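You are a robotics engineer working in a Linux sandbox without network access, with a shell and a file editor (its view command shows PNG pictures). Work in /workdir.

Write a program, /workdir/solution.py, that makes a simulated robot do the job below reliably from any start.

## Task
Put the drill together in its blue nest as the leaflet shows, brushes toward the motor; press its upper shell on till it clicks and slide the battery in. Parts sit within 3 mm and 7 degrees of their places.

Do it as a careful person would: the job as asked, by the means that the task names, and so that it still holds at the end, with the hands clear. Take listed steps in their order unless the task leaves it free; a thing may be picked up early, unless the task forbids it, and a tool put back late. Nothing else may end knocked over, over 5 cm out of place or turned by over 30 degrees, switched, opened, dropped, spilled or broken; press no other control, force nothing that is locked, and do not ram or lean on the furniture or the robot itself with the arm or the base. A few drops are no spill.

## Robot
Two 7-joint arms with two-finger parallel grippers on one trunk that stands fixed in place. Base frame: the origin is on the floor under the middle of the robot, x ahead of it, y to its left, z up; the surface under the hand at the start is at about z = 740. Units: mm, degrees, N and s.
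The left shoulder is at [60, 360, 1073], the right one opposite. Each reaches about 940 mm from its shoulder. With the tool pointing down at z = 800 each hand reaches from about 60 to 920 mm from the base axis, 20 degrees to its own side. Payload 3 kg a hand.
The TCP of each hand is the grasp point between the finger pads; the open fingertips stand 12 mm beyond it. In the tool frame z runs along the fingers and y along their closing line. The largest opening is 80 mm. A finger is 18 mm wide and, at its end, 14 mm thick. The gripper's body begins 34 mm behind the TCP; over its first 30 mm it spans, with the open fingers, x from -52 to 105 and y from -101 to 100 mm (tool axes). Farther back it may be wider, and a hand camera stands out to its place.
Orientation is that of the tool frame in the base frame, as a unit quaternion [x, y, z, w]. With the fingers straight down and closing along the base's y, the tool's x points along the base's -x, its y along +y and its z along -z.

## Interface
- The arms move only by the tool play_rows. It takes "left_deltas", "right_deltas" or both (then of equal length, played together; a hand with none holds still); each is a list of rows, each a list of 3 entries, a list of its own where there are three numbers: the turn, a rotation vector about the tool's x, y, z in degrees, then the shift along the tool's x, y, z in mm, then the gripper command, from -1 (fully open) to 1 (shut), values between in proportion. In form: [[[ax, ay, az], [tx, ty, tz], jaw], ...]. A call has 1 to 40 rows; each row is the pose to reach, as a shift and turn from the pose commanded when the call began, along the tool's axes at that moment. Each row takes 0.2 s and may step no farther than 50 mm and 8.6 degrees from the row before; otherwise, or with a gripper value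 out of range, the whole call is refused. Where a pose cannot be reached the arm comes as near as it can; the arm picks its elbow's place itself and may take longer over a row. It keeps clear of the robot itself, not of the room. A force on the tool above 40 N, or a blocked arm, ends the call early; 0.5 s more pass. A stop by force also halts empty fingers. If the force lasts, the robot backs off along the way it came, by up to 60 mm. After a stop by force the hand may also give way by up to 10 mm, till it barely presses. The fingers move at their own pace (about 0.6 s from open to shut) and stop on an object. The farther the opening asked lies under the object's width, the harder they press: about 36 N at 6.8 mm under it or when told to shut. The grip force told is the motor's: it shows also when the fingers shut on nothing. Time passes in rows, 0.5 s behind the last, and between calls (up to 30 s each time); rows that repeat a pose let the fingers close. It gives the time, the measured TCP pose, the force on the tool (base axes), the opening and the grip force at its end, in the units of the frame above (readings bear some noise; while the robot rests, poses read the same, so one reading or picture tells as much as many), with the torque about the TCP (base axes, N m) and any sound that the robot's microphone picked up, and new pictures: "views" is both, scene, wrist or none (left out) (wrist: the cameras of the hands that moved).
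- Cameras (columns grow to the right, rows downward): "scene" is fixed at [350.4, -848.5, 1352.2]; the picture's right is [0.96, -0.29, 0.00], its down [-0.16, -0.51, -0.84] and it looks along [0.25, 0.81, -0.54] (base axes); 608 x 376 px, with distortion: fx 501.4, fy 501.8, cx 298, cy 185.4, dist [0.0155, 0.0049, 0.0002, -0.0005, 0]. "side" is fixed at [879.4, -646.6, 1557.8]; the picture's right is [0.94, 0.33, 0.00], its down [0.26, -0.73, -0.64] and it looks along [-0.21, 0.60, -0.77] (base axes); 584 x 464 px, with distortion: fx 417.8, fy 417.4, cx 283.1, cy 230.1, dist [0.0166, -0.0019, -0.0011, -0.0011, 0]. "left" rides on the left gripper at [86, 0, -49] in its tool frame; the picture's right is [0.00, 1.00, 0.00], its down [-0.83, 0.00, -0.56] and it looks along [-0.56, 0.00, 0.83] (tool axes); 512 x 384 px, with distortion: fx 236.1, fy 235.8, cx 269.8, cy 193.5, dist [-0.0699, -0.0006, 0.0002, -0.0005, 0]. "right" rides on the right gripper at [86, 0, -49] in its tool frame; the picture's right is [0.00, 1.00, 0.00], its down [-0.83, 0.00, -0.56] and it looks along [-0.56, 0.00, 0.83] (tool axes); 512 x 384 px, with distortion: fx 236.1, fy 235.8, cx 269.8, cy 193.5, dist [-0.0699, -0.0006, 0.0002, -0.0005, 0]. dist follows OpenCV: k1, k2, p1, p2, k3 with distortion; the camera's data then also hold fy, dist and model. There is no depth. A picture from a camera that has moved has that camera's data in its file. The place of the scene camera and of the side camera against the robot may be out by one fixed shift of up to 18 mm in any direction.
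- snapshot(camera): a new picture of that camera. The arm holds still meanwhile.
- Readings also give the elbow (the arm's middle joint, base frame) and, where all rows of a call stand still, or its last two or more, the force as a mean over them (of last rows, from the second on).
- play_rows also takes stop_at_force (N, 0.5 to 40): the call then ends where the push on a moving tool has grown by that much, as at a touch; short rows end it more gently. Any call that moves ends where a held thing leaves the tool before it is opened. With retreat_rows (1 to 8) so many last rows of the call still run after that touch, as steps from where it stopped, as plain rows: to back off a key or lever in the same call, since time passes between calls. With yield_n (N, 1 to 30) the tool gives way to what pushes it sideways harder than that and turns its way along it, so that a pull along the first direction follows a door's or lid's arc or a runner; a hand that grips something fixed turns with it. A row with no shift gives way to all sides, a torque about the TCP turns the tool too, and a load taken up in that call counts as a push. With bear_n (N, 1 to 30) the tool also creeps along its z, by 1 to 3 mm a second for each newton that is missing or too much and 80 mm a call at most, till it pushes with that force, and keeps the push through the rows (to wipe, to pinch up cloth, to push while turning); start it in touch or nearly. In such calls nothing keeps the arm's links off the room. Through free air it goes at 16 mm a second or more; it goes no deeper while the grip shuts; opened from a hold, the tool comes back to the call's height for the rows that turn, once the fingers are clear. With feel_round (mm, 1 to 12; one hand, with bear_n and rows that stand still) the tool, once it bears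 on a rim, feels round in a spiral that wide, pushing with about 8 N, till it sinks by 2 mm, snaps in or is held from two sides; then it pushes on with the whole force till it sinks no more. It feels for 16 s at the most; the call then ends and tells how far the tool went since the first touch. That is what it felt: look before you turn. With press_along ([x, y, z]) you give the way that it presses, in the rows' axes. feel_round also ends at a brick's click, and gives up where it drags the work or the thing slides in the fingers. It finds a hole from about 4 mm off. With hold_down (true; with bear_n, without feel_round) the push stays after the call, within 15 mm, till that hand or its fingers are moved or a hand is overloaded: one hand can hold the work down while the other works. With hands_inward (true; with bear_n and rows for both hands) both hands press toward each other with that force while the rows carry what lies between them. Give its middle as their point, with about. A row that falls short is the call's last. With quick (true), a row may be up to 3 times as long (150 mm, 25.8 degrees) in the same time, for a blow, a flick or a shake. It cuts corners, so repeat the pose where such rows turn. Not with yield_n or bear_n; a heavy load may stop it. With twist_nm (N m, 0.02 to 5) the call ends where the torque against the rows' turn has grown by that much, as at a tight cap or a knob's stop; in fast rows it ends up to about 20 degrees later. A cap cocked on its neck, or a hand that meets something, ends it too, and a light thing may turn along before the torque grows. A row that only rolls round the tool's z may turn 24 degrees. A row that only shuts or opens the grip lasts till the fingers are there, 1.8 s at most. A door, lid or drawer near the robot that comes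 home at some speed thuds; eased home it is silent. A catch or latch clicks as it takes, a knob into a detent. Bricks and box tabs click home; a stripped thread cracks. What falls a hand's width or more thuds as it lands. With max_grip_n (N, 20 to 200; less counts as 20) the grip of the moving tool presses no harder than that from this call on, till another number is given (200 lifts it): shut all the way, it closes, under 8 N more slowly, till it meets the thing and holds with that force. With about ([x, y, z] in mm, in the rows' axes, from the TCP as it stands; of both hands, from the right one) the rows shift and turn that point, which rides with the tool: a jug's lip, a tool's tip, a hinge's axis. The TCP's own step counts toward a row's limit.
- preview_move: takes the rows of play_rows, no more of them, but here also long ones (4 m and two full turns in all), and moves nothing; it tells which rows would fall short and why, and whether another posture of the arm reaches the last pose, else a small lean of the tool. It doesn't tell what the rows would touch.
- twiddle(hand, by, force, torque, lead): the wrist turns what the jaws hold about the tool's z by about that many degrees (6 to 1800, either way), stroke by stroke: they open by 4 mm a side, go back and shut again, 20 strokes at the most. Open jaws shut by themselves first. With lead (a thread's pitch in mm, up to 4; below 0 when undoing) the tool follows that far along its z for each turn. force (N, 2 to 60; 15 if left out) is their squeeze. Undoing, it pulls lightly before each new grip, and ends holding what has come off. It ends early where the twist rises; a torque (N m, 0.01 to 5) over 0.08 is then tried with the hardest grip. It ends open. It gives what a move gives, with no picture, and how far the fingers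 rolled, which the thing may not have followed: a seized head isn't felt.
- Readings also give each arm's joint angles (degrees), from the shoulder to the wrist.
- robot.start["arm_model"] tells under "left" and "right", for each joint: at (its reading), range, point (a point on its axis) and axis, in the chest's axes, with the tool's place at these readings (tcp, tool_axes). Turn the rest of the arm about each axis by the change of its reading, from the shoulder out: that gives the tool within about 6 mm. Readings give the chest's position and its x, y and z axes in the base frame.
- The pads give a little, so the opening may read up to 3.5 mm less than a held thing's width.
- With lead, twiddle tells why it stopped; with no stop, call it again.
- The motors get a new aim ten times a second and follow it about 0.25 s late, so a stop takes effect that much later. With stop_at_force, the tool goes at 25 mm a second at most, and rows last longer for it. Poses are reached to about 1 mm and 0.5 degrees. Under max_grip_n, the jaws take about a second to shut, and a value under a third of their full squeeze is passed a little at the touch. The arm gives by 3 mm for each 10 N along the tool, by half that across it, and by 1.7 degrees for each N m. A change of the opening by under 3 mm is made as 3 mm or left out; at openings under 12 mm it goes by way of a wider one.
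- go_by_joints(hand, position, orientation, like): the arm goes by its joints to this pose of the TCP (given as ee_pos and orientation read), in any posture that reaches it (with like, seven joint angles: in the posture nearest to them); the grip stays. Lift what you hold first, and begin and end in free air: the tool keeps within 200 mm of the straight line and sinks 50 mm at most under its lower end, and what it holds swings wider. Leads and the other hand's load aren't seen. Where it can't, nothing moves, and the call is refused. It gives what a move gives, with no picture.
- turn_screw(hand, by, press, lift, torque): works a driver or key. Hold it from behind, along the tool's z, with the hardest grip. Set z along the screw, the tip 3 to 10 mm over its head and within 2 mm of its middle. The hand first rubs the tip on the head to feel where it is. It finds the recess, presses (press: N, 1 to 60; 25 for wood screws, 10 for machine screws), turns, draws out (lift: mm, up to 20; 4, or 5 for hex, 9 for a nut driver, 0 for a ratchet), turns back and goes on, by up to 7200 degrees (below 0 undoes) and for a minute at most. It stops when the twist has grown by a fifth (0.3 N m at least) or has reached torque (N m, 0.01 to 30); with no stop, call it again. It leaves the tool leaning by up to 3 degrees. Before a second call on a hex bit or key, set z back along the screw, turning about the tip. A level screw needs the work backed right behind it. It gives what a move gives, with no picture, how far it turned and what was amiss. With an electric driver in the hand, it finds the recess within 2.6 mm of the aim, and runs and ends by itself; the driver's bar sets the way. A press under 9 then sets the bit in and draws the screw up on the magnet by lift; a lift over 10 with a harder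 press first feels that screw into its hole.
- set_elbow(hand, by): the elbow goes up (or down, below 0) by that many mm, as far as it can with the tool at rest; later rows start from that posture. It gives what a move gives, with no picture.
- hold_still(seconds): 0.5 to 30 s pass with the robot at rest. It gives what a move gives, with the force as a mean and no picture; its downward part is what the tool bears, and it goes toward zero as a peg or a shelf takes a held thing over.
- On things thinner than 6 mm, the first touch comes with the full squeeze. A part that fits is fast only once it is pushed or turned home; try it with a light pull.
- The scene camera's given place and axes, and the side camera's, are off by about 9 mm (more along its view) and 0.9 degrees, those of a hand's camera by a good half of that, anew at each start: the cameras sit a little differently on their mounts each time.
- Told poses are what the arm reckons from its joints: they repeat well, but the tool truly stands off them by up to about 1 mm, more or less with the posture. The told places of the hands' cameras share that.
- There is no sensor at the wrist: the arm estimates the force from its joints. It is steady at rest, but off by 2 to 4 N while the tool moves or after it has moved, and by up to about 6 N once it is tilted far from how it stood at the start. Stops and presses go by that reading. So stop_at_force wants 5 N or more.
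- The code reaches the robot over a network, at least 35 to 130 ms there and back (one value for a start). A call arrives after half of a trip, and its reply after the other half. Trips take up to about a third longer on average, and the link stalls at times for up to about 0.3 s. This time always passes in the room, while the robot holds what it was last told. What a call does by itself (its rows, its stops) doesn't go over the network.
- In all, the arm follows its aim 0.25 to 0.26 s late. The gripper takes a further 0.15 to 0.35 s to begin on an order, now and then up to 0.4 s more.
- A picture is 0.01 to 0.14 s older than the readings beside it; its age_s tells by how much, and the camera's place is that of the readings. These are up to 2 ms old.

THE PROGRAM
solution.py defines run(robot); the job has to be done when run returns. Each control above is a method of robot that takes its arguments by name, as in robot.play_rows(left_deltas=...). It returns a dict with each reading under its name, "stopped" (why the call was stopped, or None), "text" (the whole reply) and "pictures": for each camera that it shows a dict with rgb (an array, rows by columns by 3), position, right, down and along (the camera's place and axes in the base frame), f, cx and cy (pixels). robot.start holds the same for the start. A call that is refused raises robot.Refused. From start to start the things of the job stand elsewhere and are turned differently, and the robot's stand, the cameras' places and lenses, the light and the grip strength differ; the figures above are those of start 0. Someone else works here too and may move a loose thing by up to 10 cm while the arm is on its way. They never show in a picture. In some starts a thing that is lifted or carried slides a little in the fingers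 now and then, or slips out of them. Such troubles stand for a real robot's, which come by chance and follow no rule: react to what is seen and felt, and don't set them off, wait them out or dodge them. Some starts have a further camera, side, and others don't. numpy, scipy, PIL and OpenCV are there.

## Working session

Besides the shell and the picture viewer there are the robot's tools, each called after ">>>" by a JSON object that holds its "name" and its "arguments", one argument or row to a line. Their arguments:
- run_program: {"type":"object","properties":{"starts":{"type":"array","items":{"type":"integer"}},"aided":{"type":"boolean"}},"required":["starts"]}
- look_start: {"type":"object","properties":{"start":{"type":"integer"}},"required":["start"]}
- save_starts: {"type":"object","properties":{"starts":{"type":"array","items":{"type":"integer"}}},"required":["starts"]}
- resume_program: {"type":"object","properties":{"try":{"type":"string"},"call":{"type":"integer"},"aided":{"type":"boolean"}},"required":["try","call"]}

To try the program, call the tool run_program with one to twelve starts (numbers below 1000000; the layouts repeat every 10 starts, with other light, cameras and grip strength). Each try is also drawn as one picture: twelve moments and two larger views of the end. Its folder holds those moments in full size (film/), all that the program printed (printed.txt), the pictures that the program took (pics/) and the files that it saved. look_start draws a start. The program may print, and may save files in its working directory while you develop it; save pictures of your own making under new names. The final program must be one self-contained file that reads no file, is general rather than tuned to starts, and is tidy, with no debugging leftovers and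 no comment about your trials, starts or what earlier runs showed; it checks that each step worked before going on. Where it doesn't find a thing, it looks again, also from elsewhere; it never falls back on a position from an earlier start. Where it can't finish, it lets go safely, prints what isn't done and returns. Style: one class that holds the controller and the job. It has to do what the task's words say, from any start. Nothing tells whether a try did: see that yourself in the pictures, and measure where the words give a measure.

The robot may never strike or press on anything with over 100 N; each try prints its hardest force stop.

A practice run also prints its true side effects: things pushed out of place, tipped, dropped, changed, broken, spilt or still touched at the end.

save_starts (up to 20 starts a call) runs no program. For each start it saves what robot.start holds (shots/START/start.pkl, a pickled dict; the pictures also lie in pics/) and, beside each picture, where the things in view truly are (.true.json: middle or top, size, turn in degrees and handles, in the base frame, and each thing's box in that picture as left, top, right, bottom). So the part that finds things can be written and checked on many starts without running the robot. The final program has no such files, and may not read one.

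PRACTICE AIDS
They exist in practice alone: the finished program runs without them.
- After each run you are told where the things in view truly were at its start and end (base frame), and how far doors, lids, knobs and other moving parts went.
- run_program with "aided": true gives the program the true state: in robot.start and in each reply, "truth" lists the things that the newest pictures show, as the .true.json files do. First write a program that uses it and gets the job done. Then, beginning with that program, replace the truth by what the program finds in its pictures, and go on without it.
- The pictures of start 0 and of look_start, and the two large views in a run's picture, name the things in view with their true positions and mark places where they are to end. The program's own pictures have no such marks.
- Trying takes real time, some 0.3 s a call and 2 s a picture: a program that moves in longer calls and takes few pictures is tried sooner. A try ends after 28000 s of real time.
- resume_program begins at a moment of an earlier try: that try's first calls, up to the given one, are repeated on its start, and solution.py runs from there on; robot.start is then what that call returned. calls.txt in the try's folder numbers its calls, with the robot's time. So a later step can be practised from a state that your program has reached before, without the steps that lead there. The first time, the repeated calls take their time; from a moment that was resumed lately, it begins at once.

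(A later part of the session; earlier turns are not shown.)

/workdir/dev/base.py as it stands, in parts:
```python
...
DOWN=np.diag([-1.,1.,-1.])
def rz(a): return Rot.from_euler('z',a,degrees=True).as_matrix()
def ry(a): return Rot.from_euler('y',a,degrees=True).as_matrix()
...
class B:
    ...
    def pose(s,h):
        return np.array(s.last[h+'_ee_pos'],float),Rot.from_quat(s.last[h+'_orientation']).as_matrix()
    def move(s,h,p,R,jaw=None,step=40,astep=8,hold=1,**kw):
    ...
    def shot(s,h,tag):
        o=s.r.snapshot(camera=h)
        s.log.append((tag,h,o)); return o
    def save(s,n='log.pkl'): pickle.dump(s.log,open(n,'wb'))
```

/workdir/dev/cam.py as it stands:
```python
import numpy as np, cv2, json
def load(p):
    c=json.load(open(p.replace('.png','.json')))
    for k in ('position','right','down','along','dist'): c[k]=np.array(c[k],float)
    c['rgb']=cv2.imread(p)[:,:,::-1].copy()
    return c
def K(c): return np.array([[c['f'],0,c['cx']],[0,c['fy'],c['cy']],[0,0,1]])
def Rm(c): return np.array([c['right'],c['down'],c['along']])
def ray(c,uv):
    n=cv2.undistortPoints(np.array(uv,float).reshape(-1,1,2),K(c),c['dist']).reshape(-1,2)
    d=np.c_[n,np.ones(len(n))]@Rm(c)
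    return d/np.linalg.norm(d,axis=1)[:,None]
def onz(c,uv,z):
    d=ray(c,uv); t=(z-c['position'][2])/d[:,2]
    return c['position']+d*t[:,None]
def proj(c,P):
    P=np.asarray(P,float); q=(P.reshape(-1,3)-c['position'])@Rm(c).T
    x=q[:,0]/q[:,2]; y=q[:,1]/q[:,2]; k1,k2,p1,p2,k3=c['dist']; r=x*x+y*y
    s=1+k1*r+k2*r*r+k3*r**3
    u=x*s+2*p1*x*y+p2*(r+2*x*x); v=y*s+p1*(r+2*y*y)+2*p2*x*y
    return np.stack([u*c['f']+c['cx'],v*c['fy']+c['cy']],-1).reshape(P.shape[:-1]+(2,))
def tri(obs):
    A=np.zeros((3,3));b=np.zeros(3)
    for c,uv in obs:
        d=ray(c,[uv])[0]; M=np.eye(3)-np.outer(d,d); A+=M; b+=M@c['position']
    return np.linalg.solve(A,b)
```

View /workdir/pics/l1.png

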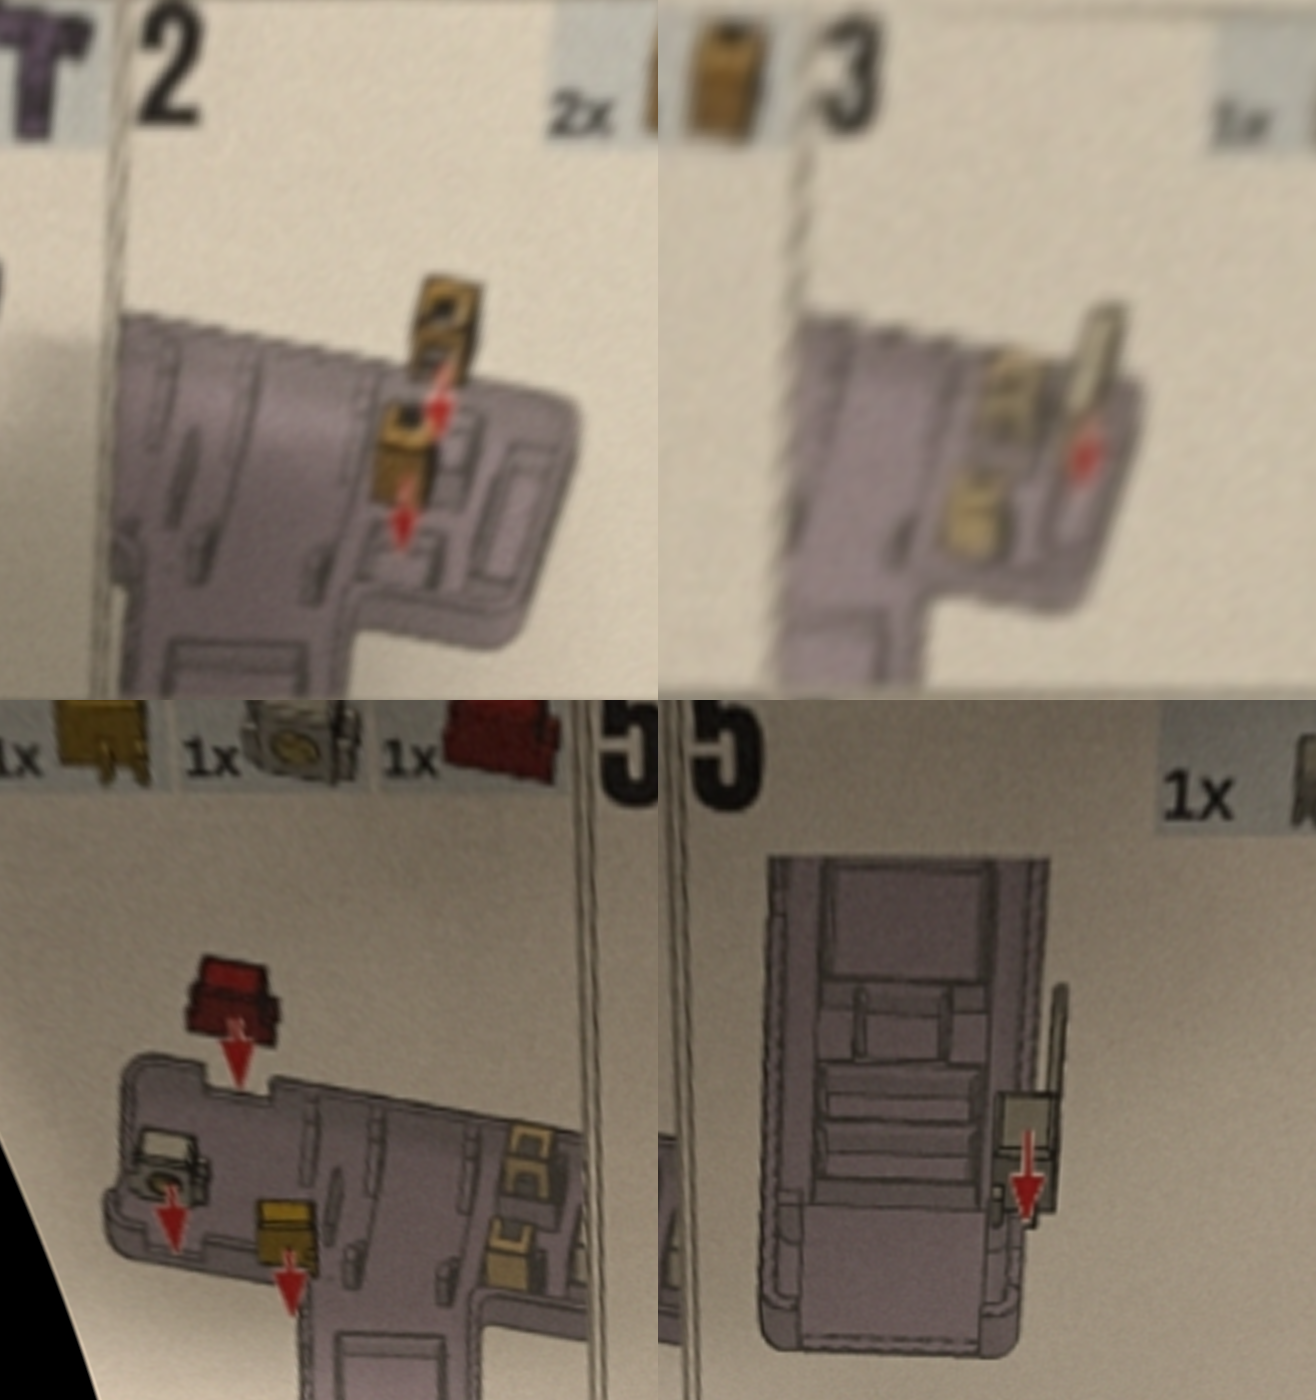

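View /workdir/pics/l2.png

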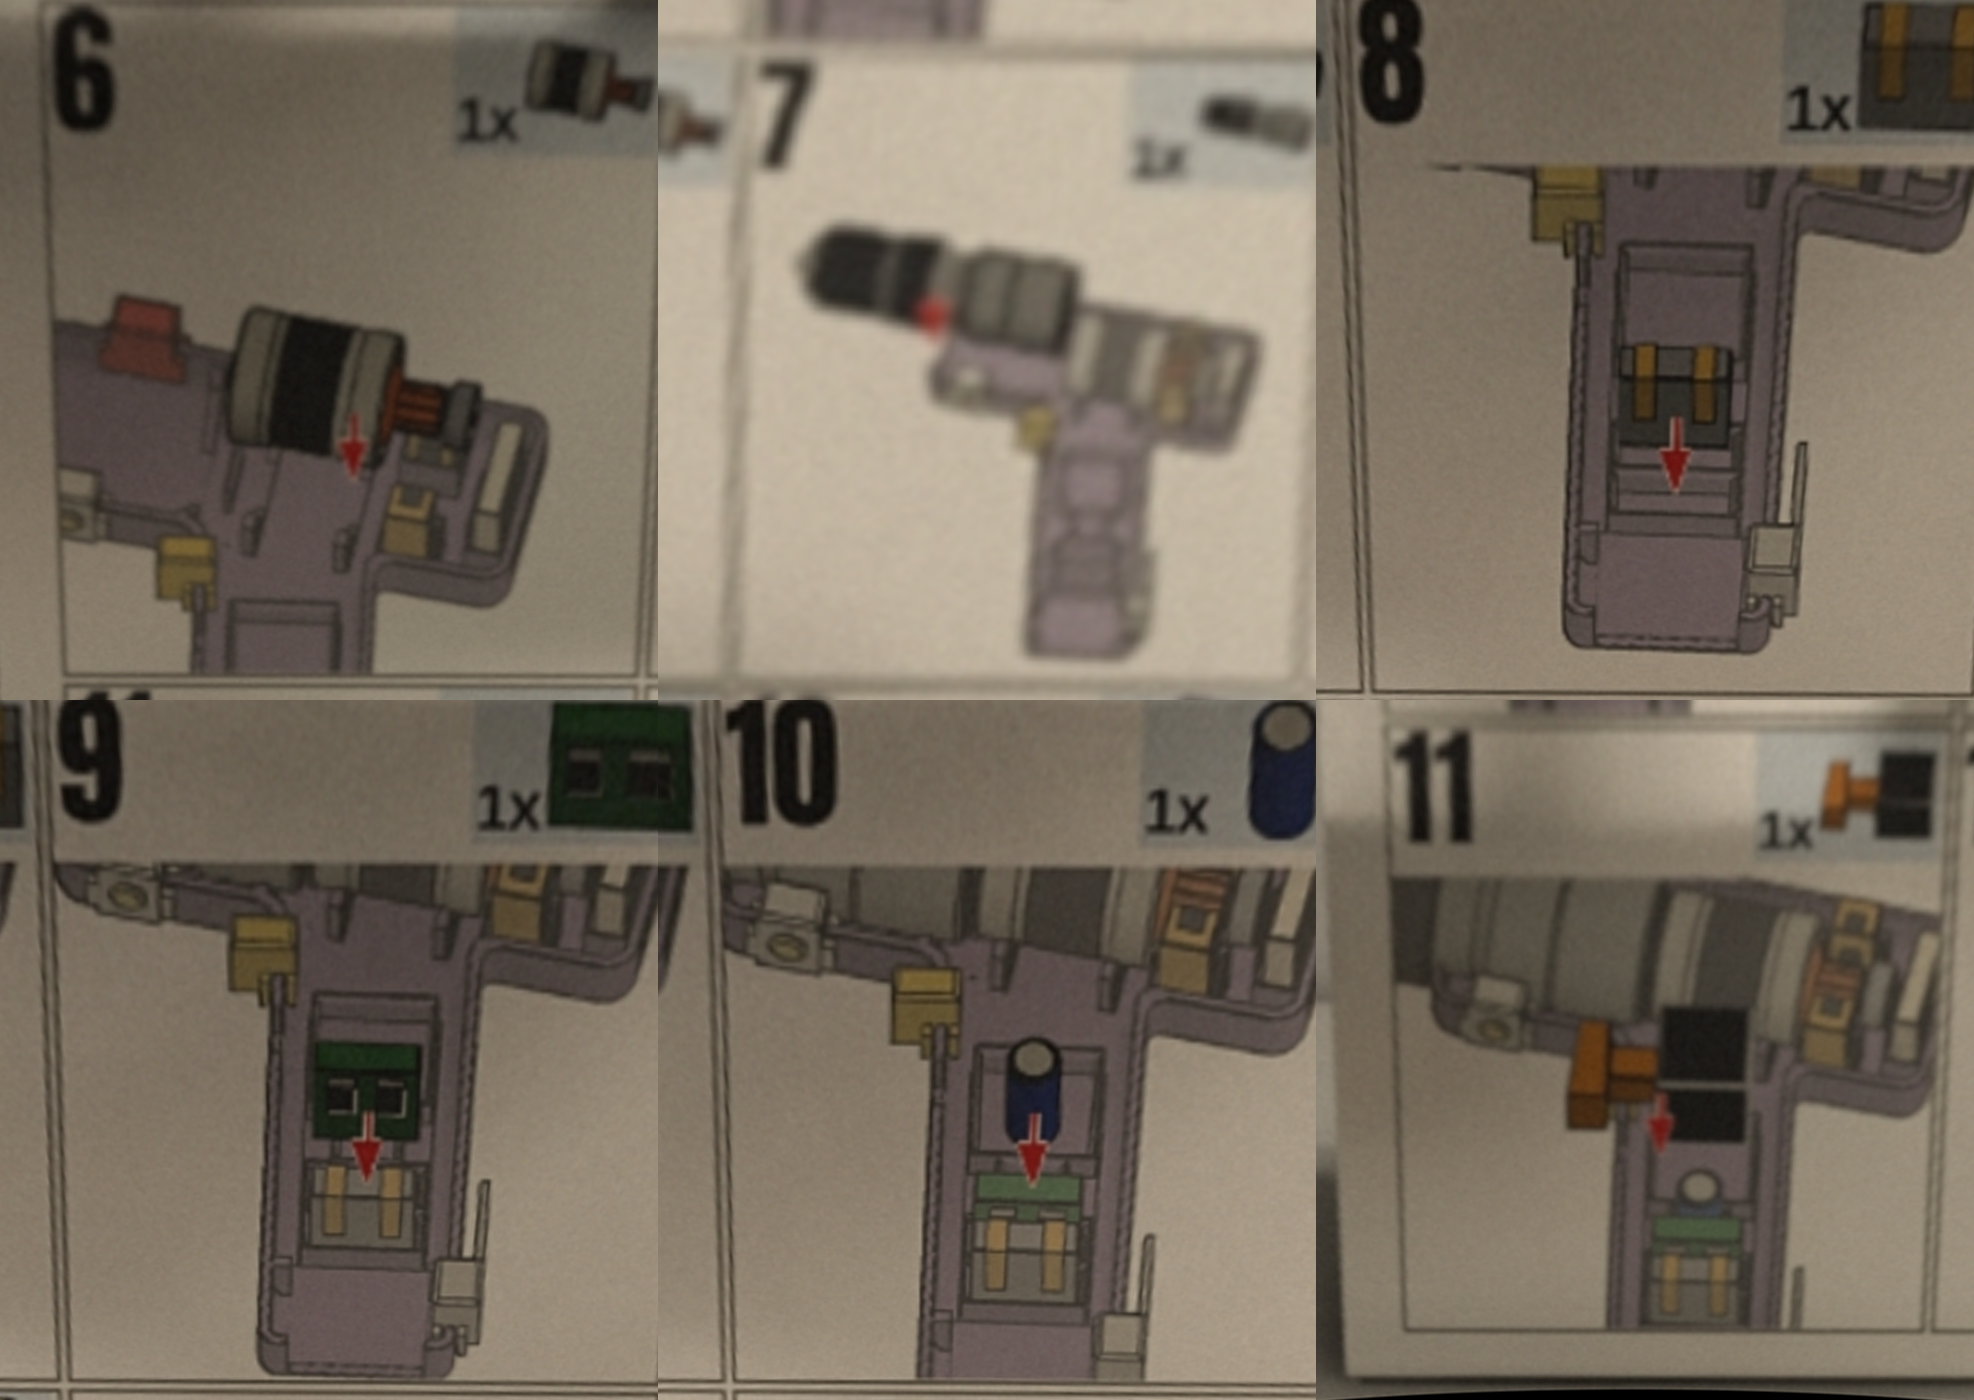

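```bash
cd /workdir; cat dev/base.py > solution.py; cat >> solution.py <<'E'
def run(robot):
    b=B(robot)
    T={}
    for t in robot.start['truth']:
        n=t['name']
        T[n+('2' if n in T else '')]=t
    def view(h,c,yaw,z,off=50,tag='',tilt=0):
        R=rz(yaw)@ry(tilt)@DOWN
        p=np.array([c[0],c[1],z])-rz(yaw)@DOWN@np.array([off,0,0])
        b.move(h,p,R,hold=2); b.shot(h,tag)
    b.move('left',[450,420,1050],DOWN)
    c=np.array(T['lower drill shell']['centre'])
    for yaw in (0,-80,0,90,180,90,0):
        view('right',c,yaw,900,off=20,tag='calib')
    for yaw in (-80,0,90,180):
        for d in ((55,-50),(55,0),(55,50),(10,-15),(-30,-15),(-70,-15)):
            view('right',c[:2]+d,yaw,800,off=70,tag='shell')
    view('right',c,90,900,off=20,tag='calib')
    for n,z in (('drill battery',825),('grey terminal block',795),('upper drill shell',820),('red speed slide',790)):
        c=np.array(T[n]['centre'])
        p,R=b.pose('right'); b.move('right',[p[0],p[1],860],R)
        view('right',c,90,860,tag='x')
        ys=(180,135,90,45,0,-45) 
        for yaw in ys: view('right',c,yaw,z,tag=n)
        view('right',c,20,860,tag='x')
    b.move('right',[450,-450,1000],DOWN)
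    c=np.array(T['lower drill shell']['centre'])+[-60,60,0]
    for yaw in (0,70,0,-90,-180,-90,0):
        view('left',c,yaw,900,off=20,tag='calib')
    for n,z in (('yellow reversing lever',790),('white work light',790),('trigger switch',805),('blue capacitor',795),('brass brush holder',790),('belt clip',795)):
        c=np.array(T[n]['centre'])
        p,R=b.pose('left'); b.move('left',[p[0],p[1],840],R)
        view('left',c,-90,840,tag='x')
        for yaw in (-180,-135,-90,-45,0,45,80): view('left',c,yaw,z,tag=n)
        view('left',c,0,840,tag='x')
    b.save()
E
```

```text
(no output)
```

>>> {"name": "run_program", "arguments": {
  "starts": [0],
  "aided": true
}}

```text
start 0: the program ran to its end; ended at 329 s after 262 calls; force stops 0; side effects: none; picture: runs/005_start0/film.png
truly, at the start (base frame, mm): gear unit with chuck middle [822.0, 246.0, 760.0], turned -173.0 degrees; drill motor middle [768.0, 60.0, 758.0], turned -46.0 degrees; brass brush holder middle [658.0, 156.0, 752.0], turned 26.0 degrees; brass brush holder middle [881.0, 162.0, 752.0], turned 150.0 degrees; dust filter middle [786.0, -42.0, 753.0], turned 67.0 degrees; red speed slide middle [469.0, 2.0, 751.0], turned -161.0 degrees; white work light middle [567.0, 199.0, 751.0], turned 72.0 degrees; yellow reversing lever middle [499.0, 133.0, 751.0], turned 116.0 degrees; belt clip middle [710.0, 128.0, 751.0], turned -167.0 degrees; trigger switch middle [501.0, 246.0, 756.0], turned 122.0 degrees; blue capacitor middle [615.0, 105.0, 755.0], turned -46.0 degrees; green control board middle [781.0, -105.0, 756.0], turned 65.0 degrees; grey terminal block middle [629.0, -236.0, 755.0], turned 25.0 degrees; drill battery middle [404.0, -141.0, 764.0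], turned -146.0 degrees; upper drill shell middle [702.0, -358.0, 752.0], turned -6.0 degrees; lower drill shell middle [637.0, -84.0, 758.0], turned -90.0 degrees
truly, at the end (base frame, mm): gear unit with chuck middle [822.0, 246.0, 760.0], turned -173.0 degrees; drill motor middle [768.0, 60.0, 758.0], turned -46.0 degrees; brass brush holder middle [658.0, 156.0, 752.0], turned 26.0 degrees; brass brush holder middle [881.0, 162.0, 752.0], turned 150.0 degrees; dust filter middle [786.0, -42.0, 753.0], turned 67.0 degrees; red speed slide middle [469.0, 2.0, 751.0], turned -161.0 degrees; white work light middle [567.0, 199.0, 751.0], turned 72.0 degrees; yellow reversing lever middle [499.0, 133.0, 751.0], turned 116.0 degrees; belt clip middle [710.0, 128.0, 751.0], turned -167.0 degrees; trigger switch middle [501.0, 246.0, 756.0], turned 122.0 degrees; blue capacitor middle [615.0, 105.0, 755.0], turned -46.0 degrees; green control board middle [781.0, -105.0, 756.0], turned 65.0 degrees; grey terminal block middle [629.0, -236.0, 755.0], turned 25.0 degrees; drill battery middle [404.0, -141.0, 764.0], turned -146.0 degrees; upper drill shell middle [702.0, -358.0, 752.0], turned -6.0 degrees; lower drill shell middle [637.0, -84.0, 758.0], turned -90.0 degrees
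 ] err [0.8 0.5 0.1] [-0.07  0.09 -0.14] None t 252.5
left to [551. 246. 840.] err [-0.3  0.1  0.1] [ 0.11 -0.11 -0.11] None t 255.6
left to [550.7 246.1 840. ] err [-0.1  0.   0.1] [0. 0. 0.] None t 256.7
left to [615.  55. 840.] err [ 0.  -0.1  0.4] [-0.    0.16 -0.16] None t 260.1
left to [565. 105. 795.] err [ 0.7 -0.1 -1.2] [-0.    0.11  0.23] None t 263.6
left to [579.6  69.6 795. ] err [-0.5  0.1  0.4] [ 0.19 -0.17  0.18] None t 265.8
left to [615.  55. 795.] err [-0.1 -0.2  0.3] [-0.    0.16 -0.16] None t 268.1
left to [650.4  69.6 795. ] err [-0.1  0.4 -0.1] [-0.45 -0.19 -0.03] None t 270.4
left to [665. 105. 795.] err [-0.1  0.   0.7] [ 0.34 -0.11  0.23] None t 272.6
left to [650.4 140.4 795. ] err [ 0.4 -0.3 -0.6] [-0.17 -0.19 -0.33] None t 274.9
left to [623.7 154.2 795. ] err [ 0.  -0.2  0.2] [-0.07  0.09  0.18] None t 276.9
left to [665. 105. 840.] err [ 0.3  0.7 -0.3] [0.23 0.34 0.  ] None t 280.2
left to [665.3 105.7 840. ] err [ 0.   0.  -0.2] [0. 0. 0.] None t 281.2
left to [658. 106. 840.] err [-0.5 -0.8  0.5] [-0.08 -0.24  0.16] None t 284.6
left to [608. 156. 790.] err [ 0.4 -0.1 -0.4] [ 0.11 -0.11 -0.11] None t 288.1
left to [622.6 120.6 790. ] err [-0.4  0.6  0.2] [-0.28  0.38 -0.08] None t 290.3
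left to [658. 106. 790.] err [ 0.4 -0.3  0.4] [-0.16 -0.16 -0.16] None t 292.6
left to [693.4 120.6 790. ] err [-0.6  0.2 -0.5] [0.19 0.17 0.23] None t 294.9
left to [708. 156. 790.] err [ 0.3 -0.1  0. ] [ 0.   -0.23 -0.23] None t 297.1
left to [693.4 191.4 790. ] err [-0.2  0.   0.8] [-0.21 -0.09  0.03] None t 299.4
left to [666.7 205.2 790. ] err [0.6 0.2 0.2] [0.35 0.29 0.1 ] None t 301.4
left to [708. 156. 840.] err [-0.4 -0.1 -0.6] [ 0.   -0.46  0.  ] None t 304.7
left to [707.6 155.9 840. ] err [-0.2  0.1  0.5] [0. 0. 0.] None t 305.7
left to [710.  78. 840.] err [-0.1 -0.3 -0.2] [-0.08  0.24  0.16] None t 309.1
left to [660. 128. 795.] err [0.3 0.6 0.5] [-0.11  0.11 -0.11] None t 312.6
left to [674.6  92.6 795. ] err [-0.1 -0.5 -0.2] [ 0.3  -0.12 -0.08] None t 314.9
left to [710.  78. 795.] err [-0.1  0.  -0.1] [-0.08  0.08 -0.16] None t 317.2
left to [745.4  92.6 795. ] err [-0.3  0.2  0.1] [-0.06  0.15  0.33] None t 319.4
left to [760. 128. 795.] err [0.5 0.2 0. ] [ 0.   -0.11 -0.11] None t 321.7
left to [745.4 163.4 795. ] err [-0.1 -0.2  0.3] [-0.21 -0.09 -0.08] None t 323.9
left to [718.7 177.2 795. ] err [ 0.   0.1 -0.5] [0.   0.   0.18] None t 326.0
left to [760. 128. 840.] err [ 0.1  0.4 -0.3] [ 0.11  0.23 -0.34] None t 329.2
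```

```bash
cd /workdir; head -45 runs/005_start0/printed.txt | cut -c1-110; python3 -c "
import pickle,cv2,numpy as np
L=pickle.load(open('runs/005_start0/log.pkl','rb'))
print(len(L),[(i,l[0]) for i,l in enumerate(L) if i==0 or L[i-1][0]!=l[0]])
im=lambda i:cv2.resize(L[i][2]['pictures'][L[i][1]]['rgb'][:,:,::-1],None,fx=1.9,fy=1.9,interpolation=cv2.INTER_CUBIC)
cv2.imwrite('pics/m.png',np.vstack([np.hstack([im(0),im(14)]),np.hstack([im(17),im(20)])]))
"
```

```text
left to [ 450  420 1050] err [-0.3  0.2  0.1] [-0.11 -0.11  0.  ] None t 1.8
right to [657. -84. 900.] err [ 0.4 -0.2 -0.3] [0.   0.11 0.  ] None t 4.0
right to [ 640.5 -103.7  900. ] err [0.  0.1 0.9] [ 0.26 -0.22  0.14] None t 7.2
right to [657. -84. 900.] err [-0.4 -0.3 -0.3] [-0.34  0.23 -0.23] None t 10.3
right to [637. -64. 900.] err [ 0.5 -0.5 -0.4] [-0.   -0.16  0.16] None t 13.8
right to [617. -84. 900.] err [-0.2  0.5  0.2] [ 0.23 -0.   -0.11] None t 17.2
right to [637. -64. 900.] err [-0.7 -0.2 -0.3] [-0.08  0.24  0.16] None t 20.7
right to [657. -84. 900.] err [ 0.  -0.3  0.3] [ 0.   -0.34  0.  ] None t 24.1
right to [ 704.2 -202.9  800. ] err [0.3 0.6 0.3] [ 0.22  0.26 -0.02] None t 27.4
right to [ 704.2 -152.9  800. ] err [-0.3 -0.3 -0.7] [-0.48 -0.04 -0.02] None t 28.8
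right to [ 704.2 -102.9  800. ] err [-0.4 -0.4  0.2] [ 0.03 -0.32 -0.02] None t 30.3
right to [ 659.2 -167.9  800. ] err [0.6 0.5 0.1] [0.15 0.18 0.14] None t 31.8
right to [ 619.2 -167.9  800. ] err [-0.6 -0.1  0.3] [0.15 0.18 0.14] None t 33.2
right to [ 579.2 -167.9  800. ] err [ 0.6  0.4 -0.5] [-0.06 -0.25 -0.43] None t 34.5
right to [ 762. -134.  800.] err [-1.1 -0.5 -0.3] [-0.11  0.23 -0.23] None t 37.7
right to [762. -84. 800.] err [ 0.4  0.8 -0.2] [ 0.11 -0.34  0.23] None t 39.1
right to [762. -34. 800.] err [-0.6 -0.2  0.1] [-0.23  0.34  0.23] None t 40.6
right to [717. -99. 800.] err [ 0.5  0.3 -0.6] [ 0.23 -0.11 -0.11] None t 42.1
right to [677. -99. 800.] err [-0.4  0.1  0.4] [ 0.11 -0.11 -0.11] None t 43.5
right to [637. -99. 800.] err [-0.1  0.3  0.5] [-0.34  0.   -0.11] None t 44.8
right to [692. -64. 800.] err [ 0.   0.  -0.5] [-0.08  0.08  0.08] None t 48.2
right to [692. -14. 800.] err [-0.3 -0.5  0.1] [0.24 0.08 0.08] None t 49.7
right to [692.  36. 800.] err [0.6 0.4 0.2] [-0.16 -0.16  0.16] None t 51.1
right to [647. -29. 800.] err [-0.9 -0.3 -0.3] [ 0.16 -0.16  0.  ] None t 52.6
right to [607. -29. 800.] err [ 0.4  0.1 -0.2] [-0.08  0.24  0.08] None t 53.8
right to [567. -29. 800.] err [-0.4  0.2  0.2] [-0.08  0.08 -0.4 ] None t 55.4
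right to [ 622. -134.  800.] err [ 0.7  0.2 -0.4] [ 0.34 -0.    0.46] None t 58.9
right to [622. -84. 800.] err [0.3 0.1 0.3] [-0.23  0.11 -0.23] None t 60.4
right to [622. -34. 800.] err [ 0. -0.  0.] [ 0.23 -0.34 -0.11] None t 61.8
right to [577. -99. 800.] err [0.1 0.1 0.5] [-0.23  0.34 -0.11] None t 63.3
right to [537. -99. 800.] err [ 0.4 -0.8 -0.4] [-0.   -0.23  0.23] None t 64.7
right to [497. -99. 800.] err [-0.5  0.7  0.2] [-0.   -0.23  0.23] None t 66.2
right to [637. -64. 900.] err [ 0.5 -1.  -0.3] [ 0.16 -0.   -0.16] None t 69.7
right to [637.5 -65.  860. ] err [ 0.  -0.3 -1.1] [-0.08  0.41  0.  ] None t 70.7
right to [404. -91. 860.] err [-0.3  0.5 -0.5] [ 0.08 -0.08 -0.32] None t 72.9
right to [ 354. -141.  825.] err [0.3 0.  0.5] [ 0.11 -0.23  0.11] None t 76.3
right to [ 368.6 -105.6  825. ] err [ 0.4 -0.2  0.3] [-0.38  0.28 -0.03] None t 78.6
right to [404. -91. 825.] err [-0.1  0.  -0.4] [ 0.24 -0.08  0.  ] None t 80.9
right to [ 439.4 -105.6  825. ] err [-0.7  0.2  0.2] [-0.09  0.21  0.18] None t 83.1
right to [ 454. -141.  825.] err [ 0.1 -0.3  0. ] [-0.11 -0.23 -0.34] None t 85.4
right to [ 439.4 -176.4  825. ] err [0.7 0.1 0.2] [0.26 0.02 0.33] None t 87.7
right to [ 451.  -123.9  860. ] err [-0.4 -0.   0.1] [-0.02  0.11 -0.3 ] None t 90.5
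right to [ 450.6 -123.9  860. ] err [0. 0. 0.] [0. 0. 0.] None t 91.6
right to [ 629. -186.  860.] err [0.5 0.7 0.3] [-0.32 -0.16  0.16] None t 94.4
right to [ 579. -236.  795.] err [ 0.1  0.3 -0.4] [ 0.23 -0.23  0.34] None t 97.8
125 [(0, 'calib'), (7, 'shell'), (31, 'calib'), (32, 'x'), (33, 'drill battery'), (39, 'x'), (41, 'grey terminal block'), (47, 'x'), (49, 'upper drill shell'), (55, 'x'), (57, 'red speed slide'), (63, 'x'), (64, 'calib'), (71, 'x'), (72, 'yellow reversing lever'), (79, 'x'), (81, 'white work light'), (88, 'x'), (90, 'trigger switch'), (97, 'x'), (99, 'blue capacitor'), (106, 'x'), (108, 'brass brush holder'), (115, 'x'), (117, 'belt clip'), (124, 'x')]
```

View /workdir/pics/m.png

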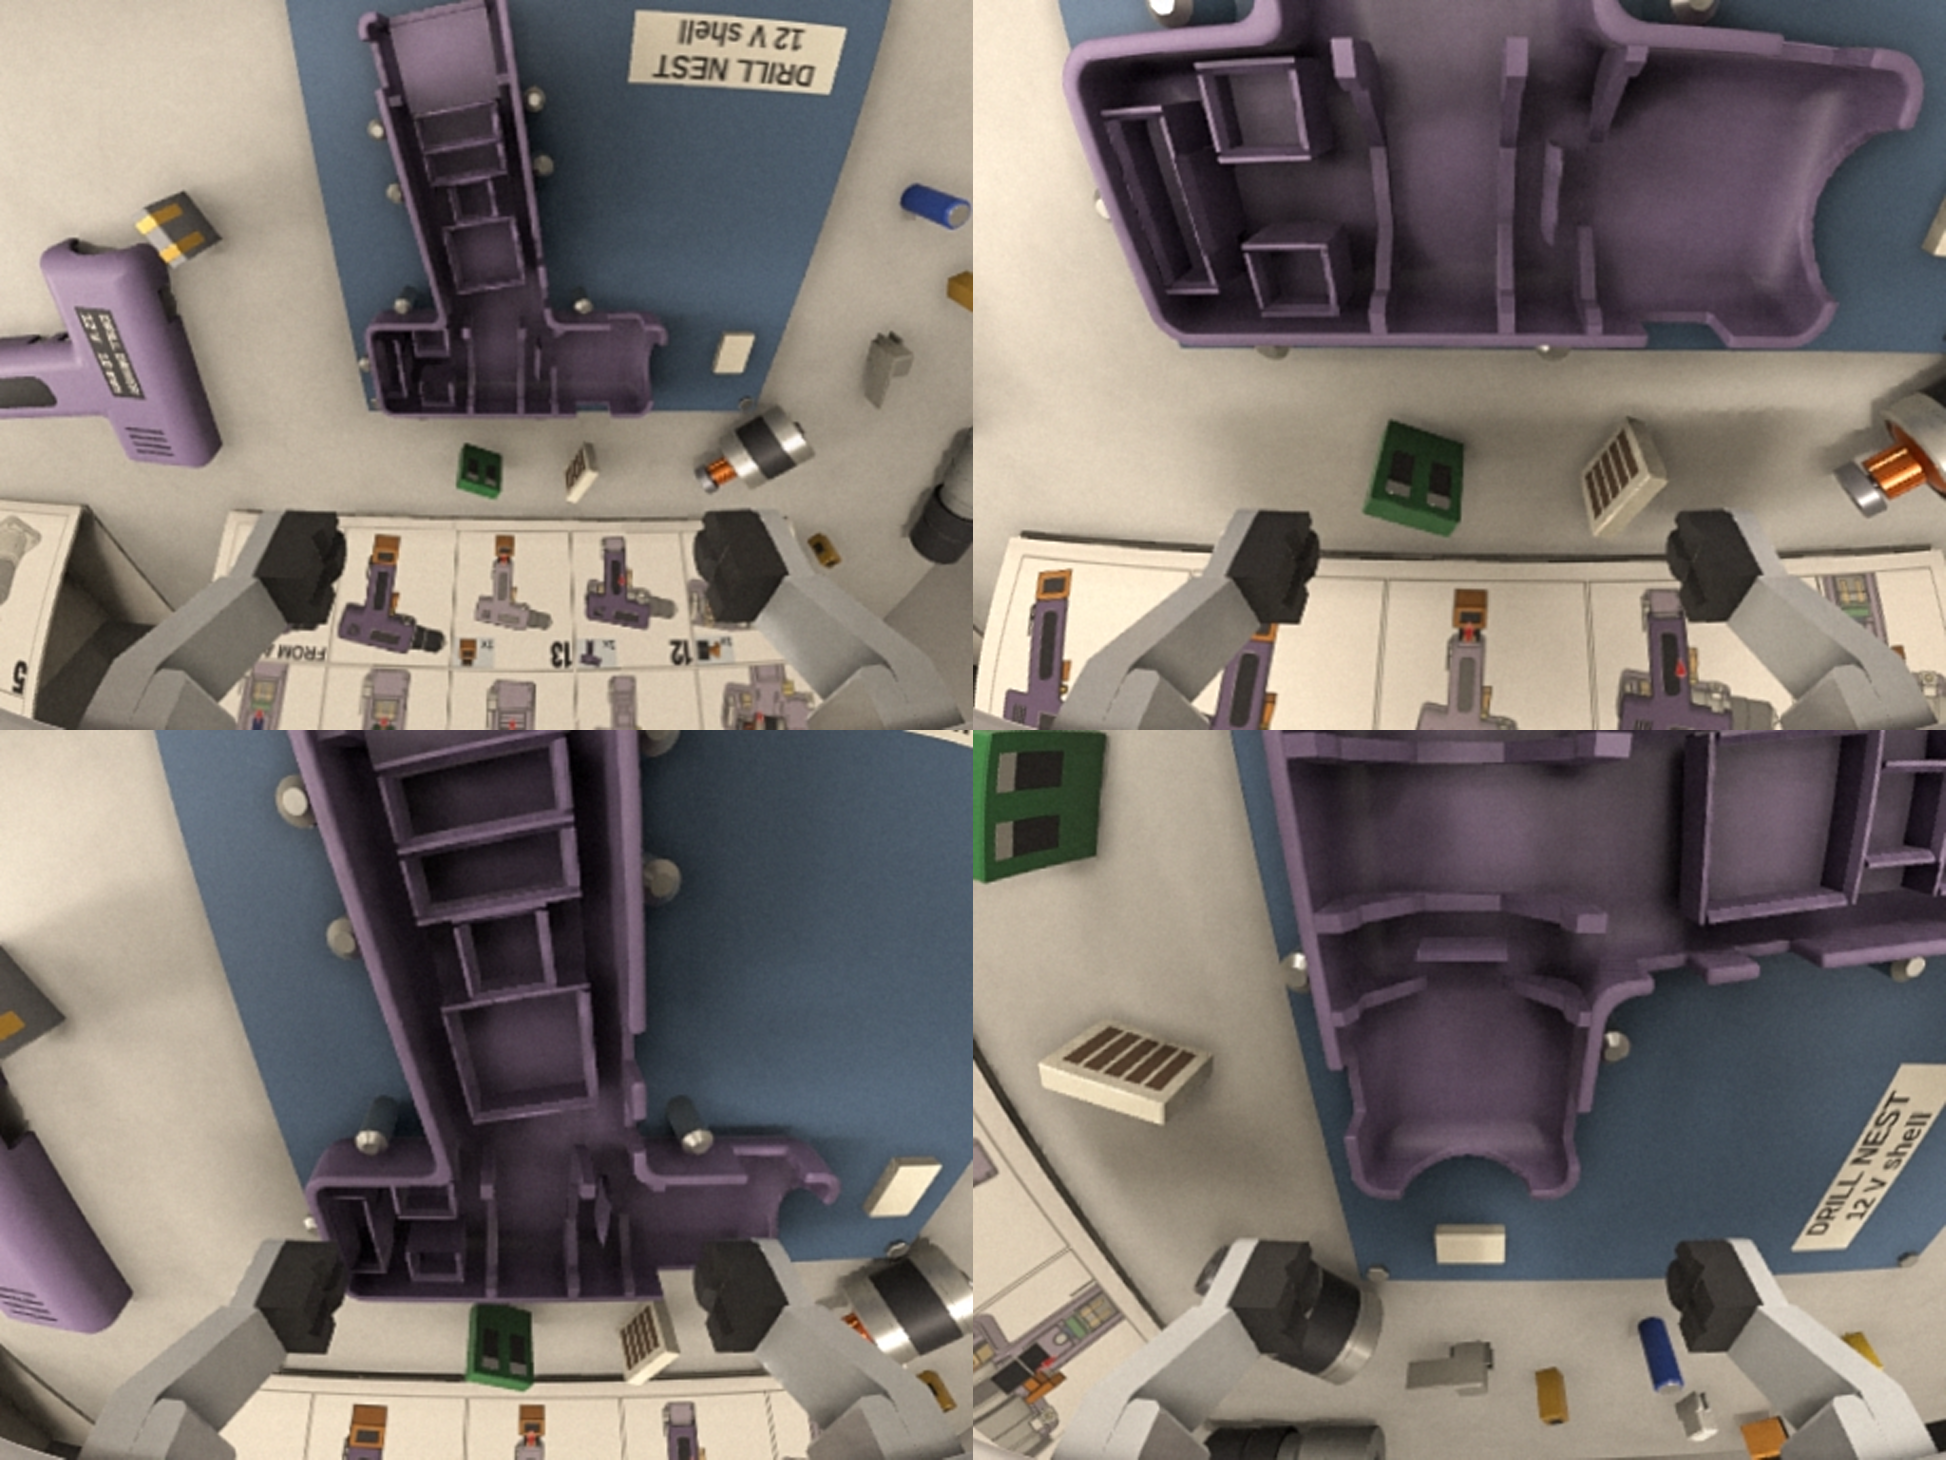

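```bash
cd /workdir; cat >> dev/cam.py <<'E'
from scipy.spatial.transform import Rotation as Rot
import pickle
def corr(c,x):
    """camera with mount correction x: shift (cam axes, mm), turn (cam axes, deg)"""
    R=Rm(c); U,_,V=np.linalg.svd(R); R=U@V
    d=dict(c); d['position']=c['position']+np.asarray(x[:3])@R
    R2=Rot.from_rotvec(x[3:6],degrees=True).as_matrix().T@R
    d['right'],d['down'],d['along']=R2
    return d
def ortho(c,x0,x1,y0,y1,z,s,interp=cv2.INTER_CUBIC):
    """top view: picture right = -y, picture up = +x"""
    X,Y=np.meshgrid(np.arange(x1,x0,-1/s),np.arange(y1,y0,-1/s),indexing='ij')
    P=np.stack([X,Y,np.full_like(X,z)],-1)
    uv=proj(c,P).astype(np.float32)
    q=(P-c['position'])@Rm(c).T
    bad=(q[...,2]<=1)|(np.hypot(q[...,0],q[...,1])>1.9*q[...,2])
    uv[bad]=-10
    return cv2.remap(c['rgb'],uv[...,0],uv[...,1],interp),uv
def loadlog(p): return [(t,h,o['pictures'][h],o) for t,h,o in pickle.load(open(p,'rb'))]
E
cat > dev/ba.py <<'E'
import sys; sys.path.insert(0,'dev')
from cam import *
from scipy.optimize import least_squares
def calib(cs,box,z=746,free=False):
    sift=cv2.SIFT_create(contrastThreshold=0.015)
    F=[];s=2.5
    for c in cs:
        im,uv=ortho(c,*box,z,s)
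        m=((uv[...,0]>6)&(uv[...,0]<505)&(uv[...,1]>6)&(uv[...,1]<255)).astype(np.uint8)
        k,d=sift.detectAndCompute(cv2.cvtColor(im,cv2.COLOR_RGB2GRAY),m)
        k2=np.array([p.pt for p in k]).reshape(-1,2)-0.25
        P=np.c_[box[1]-k2[:,1]/s,box[3]-k2[:,0]/s,np.full(len(k2),z)]
        F.append((P,proj(c,P),d))
    M=[]
    for i in range(len(cs)):
        for j in range(i):
            if len(F[i][0])<3 or len(F[j][0])<3: continue
            for a,b in cv2.BFMatcher().knnMatch(F[i][2],F[j][2],k=2):
                if a.distance<.7*b.distance and np.linalg.norm(F[i][0][a.queryIdx]-F[j][0][a.trainIdx])<25:
                    M.append((i,j,*F[i][1][a.queryIdx],*F[j][1][a.trainIdx]))
    M=np.array(M); print(len(M),'matches')
    I=M[:,0].astype(int);J=M[:,1].astype(int)
    def res(x):
        A=np.zeros((len(M),3));Bq=A.copy()
        for i,c in enumerate(cs):
            c=corr(c,x)
            if free: c['position']=c['position']+x[7+3*i:10+3*i]
            if (I==i).any(): A[I==i]=onz(c,M[I==i,2:4],x[6])
            if (J==i).any(): Bq[J==i]=onz(c,M[J==i,4:6],x[6])
        r=(A-Bq)[:,:2].ravel()
        return np.r_[r,(x[6]-z)*10,x[7:]*1.0]
    x=np.r_[np.zeros(6),z,np.zeros(3*len(cs) if free else 0)]
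    for f in (3,1,.3):
        o=least_squares(res,x,loss='cauchy',f_scale=f); x=o.x
    r=res(x)[:2*len(M)].reshape(-1,2); e=np.linalg.norm(r,axis=1)
    print(np.round(x[:7],2),'med',np.median(e),'inl',(e<.6).sum())
    if free: print(np.round(x[7:].reshape(-1,3),2))
    return x
if __name__=='__main__':
    L=loadlog('runs/005_start0/log.pkl')
    for h in ('right','left'):
        cs=[c for t,hh,c,o in L if hh==h and t in('calib','shell','x')]
        calib(cs,(470,600,-70,60))
        cs=[c for t,hh,c,o in L if hh==h and t in('calib',)]
        calib(cs,(470,600,-70,60))
        calib(cs,(470,600,-70,60),free=True)
E
python3 dev/ba.py
```

```text
7044 matches
[-2.4000e+00  1.0200e+00  5.4000e-01 -1.0000e-01  4.7000e-01 -2.8000e-01
  7.4599e+02] med 0.38182872155973513 inl 5182
1050 matches
[ 3.040e+00 -6.070e+00  2.596e+01 -3.000e-02 -2.590e+00  4.570e+00
  7.460e+02] med 0.28376139724991767 inl 852
1050 matches
[   0.86  -58.82  204.92   22.93   89.09 -102.7   746.  ] med 0.004351005402508654 inl 1050
[[-0.77 -0.14 -0.1 ]
 [-1.78  0.01 -0.93]
 [ 0.08  0.71  0.35]
 [-0.31  0.07  0.05]
 [ 0.27 -0.22 -0.25]
 [ 1.48  0.03  0.  ]
 [-1.62 -0.12  0.05]
 [ 0.08  0.24  0.08]]
2843 matches
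[-2.95e+00  2.60e+00 -2.22e+00 -4.80e-01 -1.50e-01 -2.90e-01  7.46e+02] med 0.29016120937537937 inl 2396
1325 matches
[-4.640e+00 -6.130e+00  2.705e+01 -5.200e-01  1.090e+00 -2.150e+00
  7.460e+02] med 0.2136904225469377 inl 1243
1325 matches
[-2.1000e-01 -5.9120e+01  2.0461e+02  2.3560e+01 -9.1000e-01  1.1390e+01
  7.4600e+02] med 0.0025667574983997896 inl 1325
[[ 0.36 -0.26  1.2 ]
 [-0.06  0.   -0.23]
 [-1.19  0.73  0.03]
 [-0.04 -0.28  0.12]
 [ 0.08  0.53 -0.07]
 [ 0.89 -0.   -0.2 ]
 [-0.2   0.07  0.44]]
```

```bash
cd /workdir; cat > dev/ba.py <<'E'
import sys; sys.path.insert(0,'dev')
from cam import *
from scipy.optimize import least_squares
from scipy.sparse import lil_matrix
def feats(cs,box,z,s=3):
    sift=cv2.SIFT_create(contrastThreshold=0.012)
    F=[]
    for c in cs:
        im,uv=ortho(c,*box,z,s)
        m=((uv[...,0]>8)&(uv[...,0]<503)&(uv[...,1]>8)&(uv[...,1]<255)).astype(np.uint8)
        g=cv2.cvtColor(im,cv2.COLOR_RGB2GRAY)
        k,d=sift.detectAndCompute(g,m)
        k2=np.array([p.pt for p in k]).reshape(-1,2)-0.25
        P=np.c_[box[1]-k2[:,1]/s,box[3]-k2[:,0]/s,np.full(len(k2),z)]
        F.append((P,proj(c,P),d,np.array([p.size for p in k])))
    M=[]
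    for i in range(len(cs)):
        for j in range(i):
            if len(F[i][0])<3 or len(F[j][0])<3: continue
            for a,b in cv2.BFMatcher().knnMatch(F[i][2],F[j][2],k=2):
                if a.distance<.65*b.distance and np.linalg.norm(F[i][0][a.queryIdx]-F[j][0][a.trainIdx])<14 and F[i][3][a.queryIdx]<14:
                    M.append((i,j,*F[i][1][a.queryIdx],*F[j][1][a.trainIdx]))
    return np.array(M)
def calib(cs,M,z=746,free=0):
    I=M[:,0].astype(int);J=M[:,1].astype(int); n=len(cs)
    def cams(x):
        return [corr(corr(c,x),x[7+6*i:13+6*i]) if free else corr(c,x) for i,c in enumerate(cs)]
    def res(x):
        A=np.zeros((len(M),3));Bq=A.copy(); r=np.zeros((len(M),4)); C=cams(x)
        for i,c in enumerate(C):
            if (I==i).any(): A[I==i]=onz(c,M[I==i,2:4],x[6])
            if (J==i).any(): Bq[J==i]=onz(c,M[J==i,4:6],x[6])
        for i,c in enumerate(C):
            if (I==i).any(): r[I==i,:2]=proj(c,Bq[I==i])-M[I==i,2:4]
            if (J==i).any(): r[J==i,2:]=proj(c,A[J==i])-M[J==i,4:6]
        return np.r_[r.ravel(),(x[6]-z)*10,(x[7:].reshape(-1,6)*[1,1,1,3,3,3]).ravel()*.3]
    x=np.r_[np.zeros(6),z,np.zeros(6*len(cs) if free else 0)]
    for f in (3,.5):
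        o=least_squares(res,x,loss='soft_l1',f_scale=f,max_nfev=12); x=o.x
    r=res(x)[:4*len(M)].reshape(-1,2); e=np.linalg.norm(r,axis=1)
    print(len(M),np.round(x[:7],2),'med',np.median(e),'inl',(e<.6).mean())
    if free: print(np.round(x[7:].reshape(-1,6),2))
    return x
if __name__=='__main__':
    np.set_printoptions(suppress=True,linewidth=150)
    L=loadlog('runs/005_start0/log.pkl')
    for h in ('right','left'):
        cs=[c for t,hh,c,o in L if hh==h and t in('calib','shell','x')]
        calib(cs,feats(cs,(470,600,-70,60),746))
        cs=[c for t,hh,c,o in L if hh==h and t in('calib',)]
        M=feats(cs,(470,600,-70,60),746)
        calib(cs,M)
        calib(cs,M,free=True)
    for t,h,c,o in L[:8]: print(c['age_s'],c['position'])
E
python3 dev/ba.py
```

```text
5868 [ -2.39  -2.01   5.06  -0.09   0.45  -0.27 740.52] med 0.47774932042400475 inl 0.6282379004771643
836 [  4.69  -2.22  13.03  -0.05  -3.34   5.61 746.  ] med 0.30286828798244203 inl 0.8092105263157895
836 [ -0.04  -8.96  37.32   0.04  -0.52   1.15 746.  ] med 0.2713596453057981 inl 0.8504784688995215
[[-0.86 -1.05  0.57 -0.04  0.43  0.19]
 [ 0.34  0.3  -0.53  0.2  -0.26  0.13]
 [ 0.13  0.15 -0.4   0.05  0.05 -0.02]
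 [-0.51 -0.16  0.73 -0.13  0.19 -0.1 ]
 [ 0.91 -0.18  1.03 -0.05 -0.38  0.17]
 [-0.74  0.34 -0.07  0.03  0.14 -0.04]
 [ 0.62 -0.07 -0.97 -0.03 -0.1  -0.11]
 [ 0.08  0.53 -0.25 -0.02 -0.05 -0.22]]
2246 [ -2.93   2.5   -2.26  -0.5   -0.15  -0.3  745.99] med 0.3188798454095888 inl 0.8330365093499554
1144 [ -5.68  -3.05  15.46  -0.64   1.45  -2.59 746.  ] med 0.2598382440268968 inl 0.8959790209790209
1144 [ -1.3    1.08   1.42  -0.57  -1.42   2.23 746.  ] med 0.2122694557395606 inl 0.9152097902097902
[[-0.06  0.83  0.54  0.28 -0.04 -0.05]
 [ 0.22 -0.17 -0.14  0.07 -0.   -0.17]
 [-0.07 -0.4   0.27 -0.04 -0.08 -0.06]
 [-0.17 -0.8  -0.43 -0.35  0.1   0.14]
 [ 0.54 -0.   -0.23 -0.02  0.05 -0.06]
 [-0.67  0.47 -0.21 -0.03  0.14  0.18]
 [ 0.2   0.08  0.24  0.07 -0.17  0.02]]
0.015 [571.6 -84.6 948.9]
0.036 [625.5 -19.4 950. ]
0.024 [571.  -83.9 948.5]
0.021 [ 637.9 -150.5  948.5]
0.033 [703.1 -83.5 949. ]
0.03 [ 637.2 -150.3  948.6]
0.028 [571.1 -84.5 948.3]
0.026 [ 689.9 -117.9  849.1]
```

```bash
cd /workdir; cat > dev/t1.py <<'E'
import sys; sys.path.insert(0,'dev')
from cam import *
np.set_printoptions(suppress=True,linewidth=150,precision=3)
L=loadlog('runs/005_start0/log.pkl')
def sh(a,b,box,z,x):
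    A=cv2.cvtColor(ortho(corr(a,x),*box,z,4)[0],cv2.COLOR_RGB2GRAY).astype(np.float32)
    B=cv2.cvtColor(ortho(corr(b,x),*box,z,4)[0],cv2.COLOR_RGB2GRAY).astype(np.float32)
    W=np.eye(2,3,dtype=np.float32)
    cc,W=cv2.findTransformECC(A,B,W,cv2.MOTION_AFFINE,(3,200,1e-6),None,5)
    c=np.array([A.shape[1]/2,A.shape[0]/2,1])
    return cc,(W@c-c[:2])/4,np.degrees(W[1,0]-W[0,1])/2,(W[0,0]+W[1,1])/2
x=[-2.39,1.02,.54,-.1,.47,-.28]
for i in range(1,7): print(i,sh(L[0][2],L[i][2],(565,610,-45,40),746,x),L[i][3]['pictures']['right']['position'])
x=[-2.93,2.5,-2.26,-.5,-.15,-.3]
for i in range(65,71): print(i,sh(L[64][2],L[i][2],(565,610,-45,40),746,x))
print(onz(L[0][2],[(390,28)],746))
cv2.imwrite('pics/m.png',np.hstack([ortho(corr(L[i][2],[-2.39,1.02,.54,-.1,.47,-.28]),470,740,-200,60,746,3)[0][:,:,::-1] for i in (0,4)]))
E
python3 dev/t1.py
```

```text
1 (0.7960321866620225, array([-29.791,  19.714]), np.float32(-77.84072), np.float32(-0.016970025)) [625.5 -19.4 950. ]
2 (0.9928791431080286, array([-0.143,  0.453]), np.float32(0.0017121012), np.float32(0.9887111)) [571.  -83.9 948.5]
3 (0.9631027598622438, array([ 0.506, -0.277]), np.float32(0.84482384), np.float32(1.0058906)) [ 637.9 -150.5  948.5]
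4 (0.9643003358773226, array([-0.532,  0.318]), np.float32(-0.10311344), np.float32(0.9802462)) [703.1 -83.5 949. ]
5 (0.962345240149287, array([ 0.162, -0.438]), np.float32(0.38961583), np.float32(1.0037549)) [ 637.2 -150.3  948.6]
6 (0.9942226920054723, array([0.17 , 0.457]), np.float32(-0.02835095), np.float32(0.9888618)) [571.1 -84.5 948.3]
65 (0.988670084941368, array([-0.609,  0.143]), np.float32(-1.0221087), np.float32(0.9924913))
66 (0.9912376261306963, array([-0.234,  0.007]), np.float32(-0.24326576), np.float32(1.0008583))
67 (0.9737437702926887, array([0.021, 0.361]), np.float32(-0.015765954), np.float32(0.99400616))
68 (0.9643687199810519, array([-1.321, -0.059]), np.float32(-1.9234422), np.float32(0.9984581))
69 (0.9774884648981422, array([-0.094,  0.194]), np.float32(-0.034397513), np.float32(0.99037814))
70 (0.9911685815176629, array([-0.241,  0.063]), np.float32(-0.37160003), np.float32(1.001307))
[[562.029   3.92  746.   ]]
```

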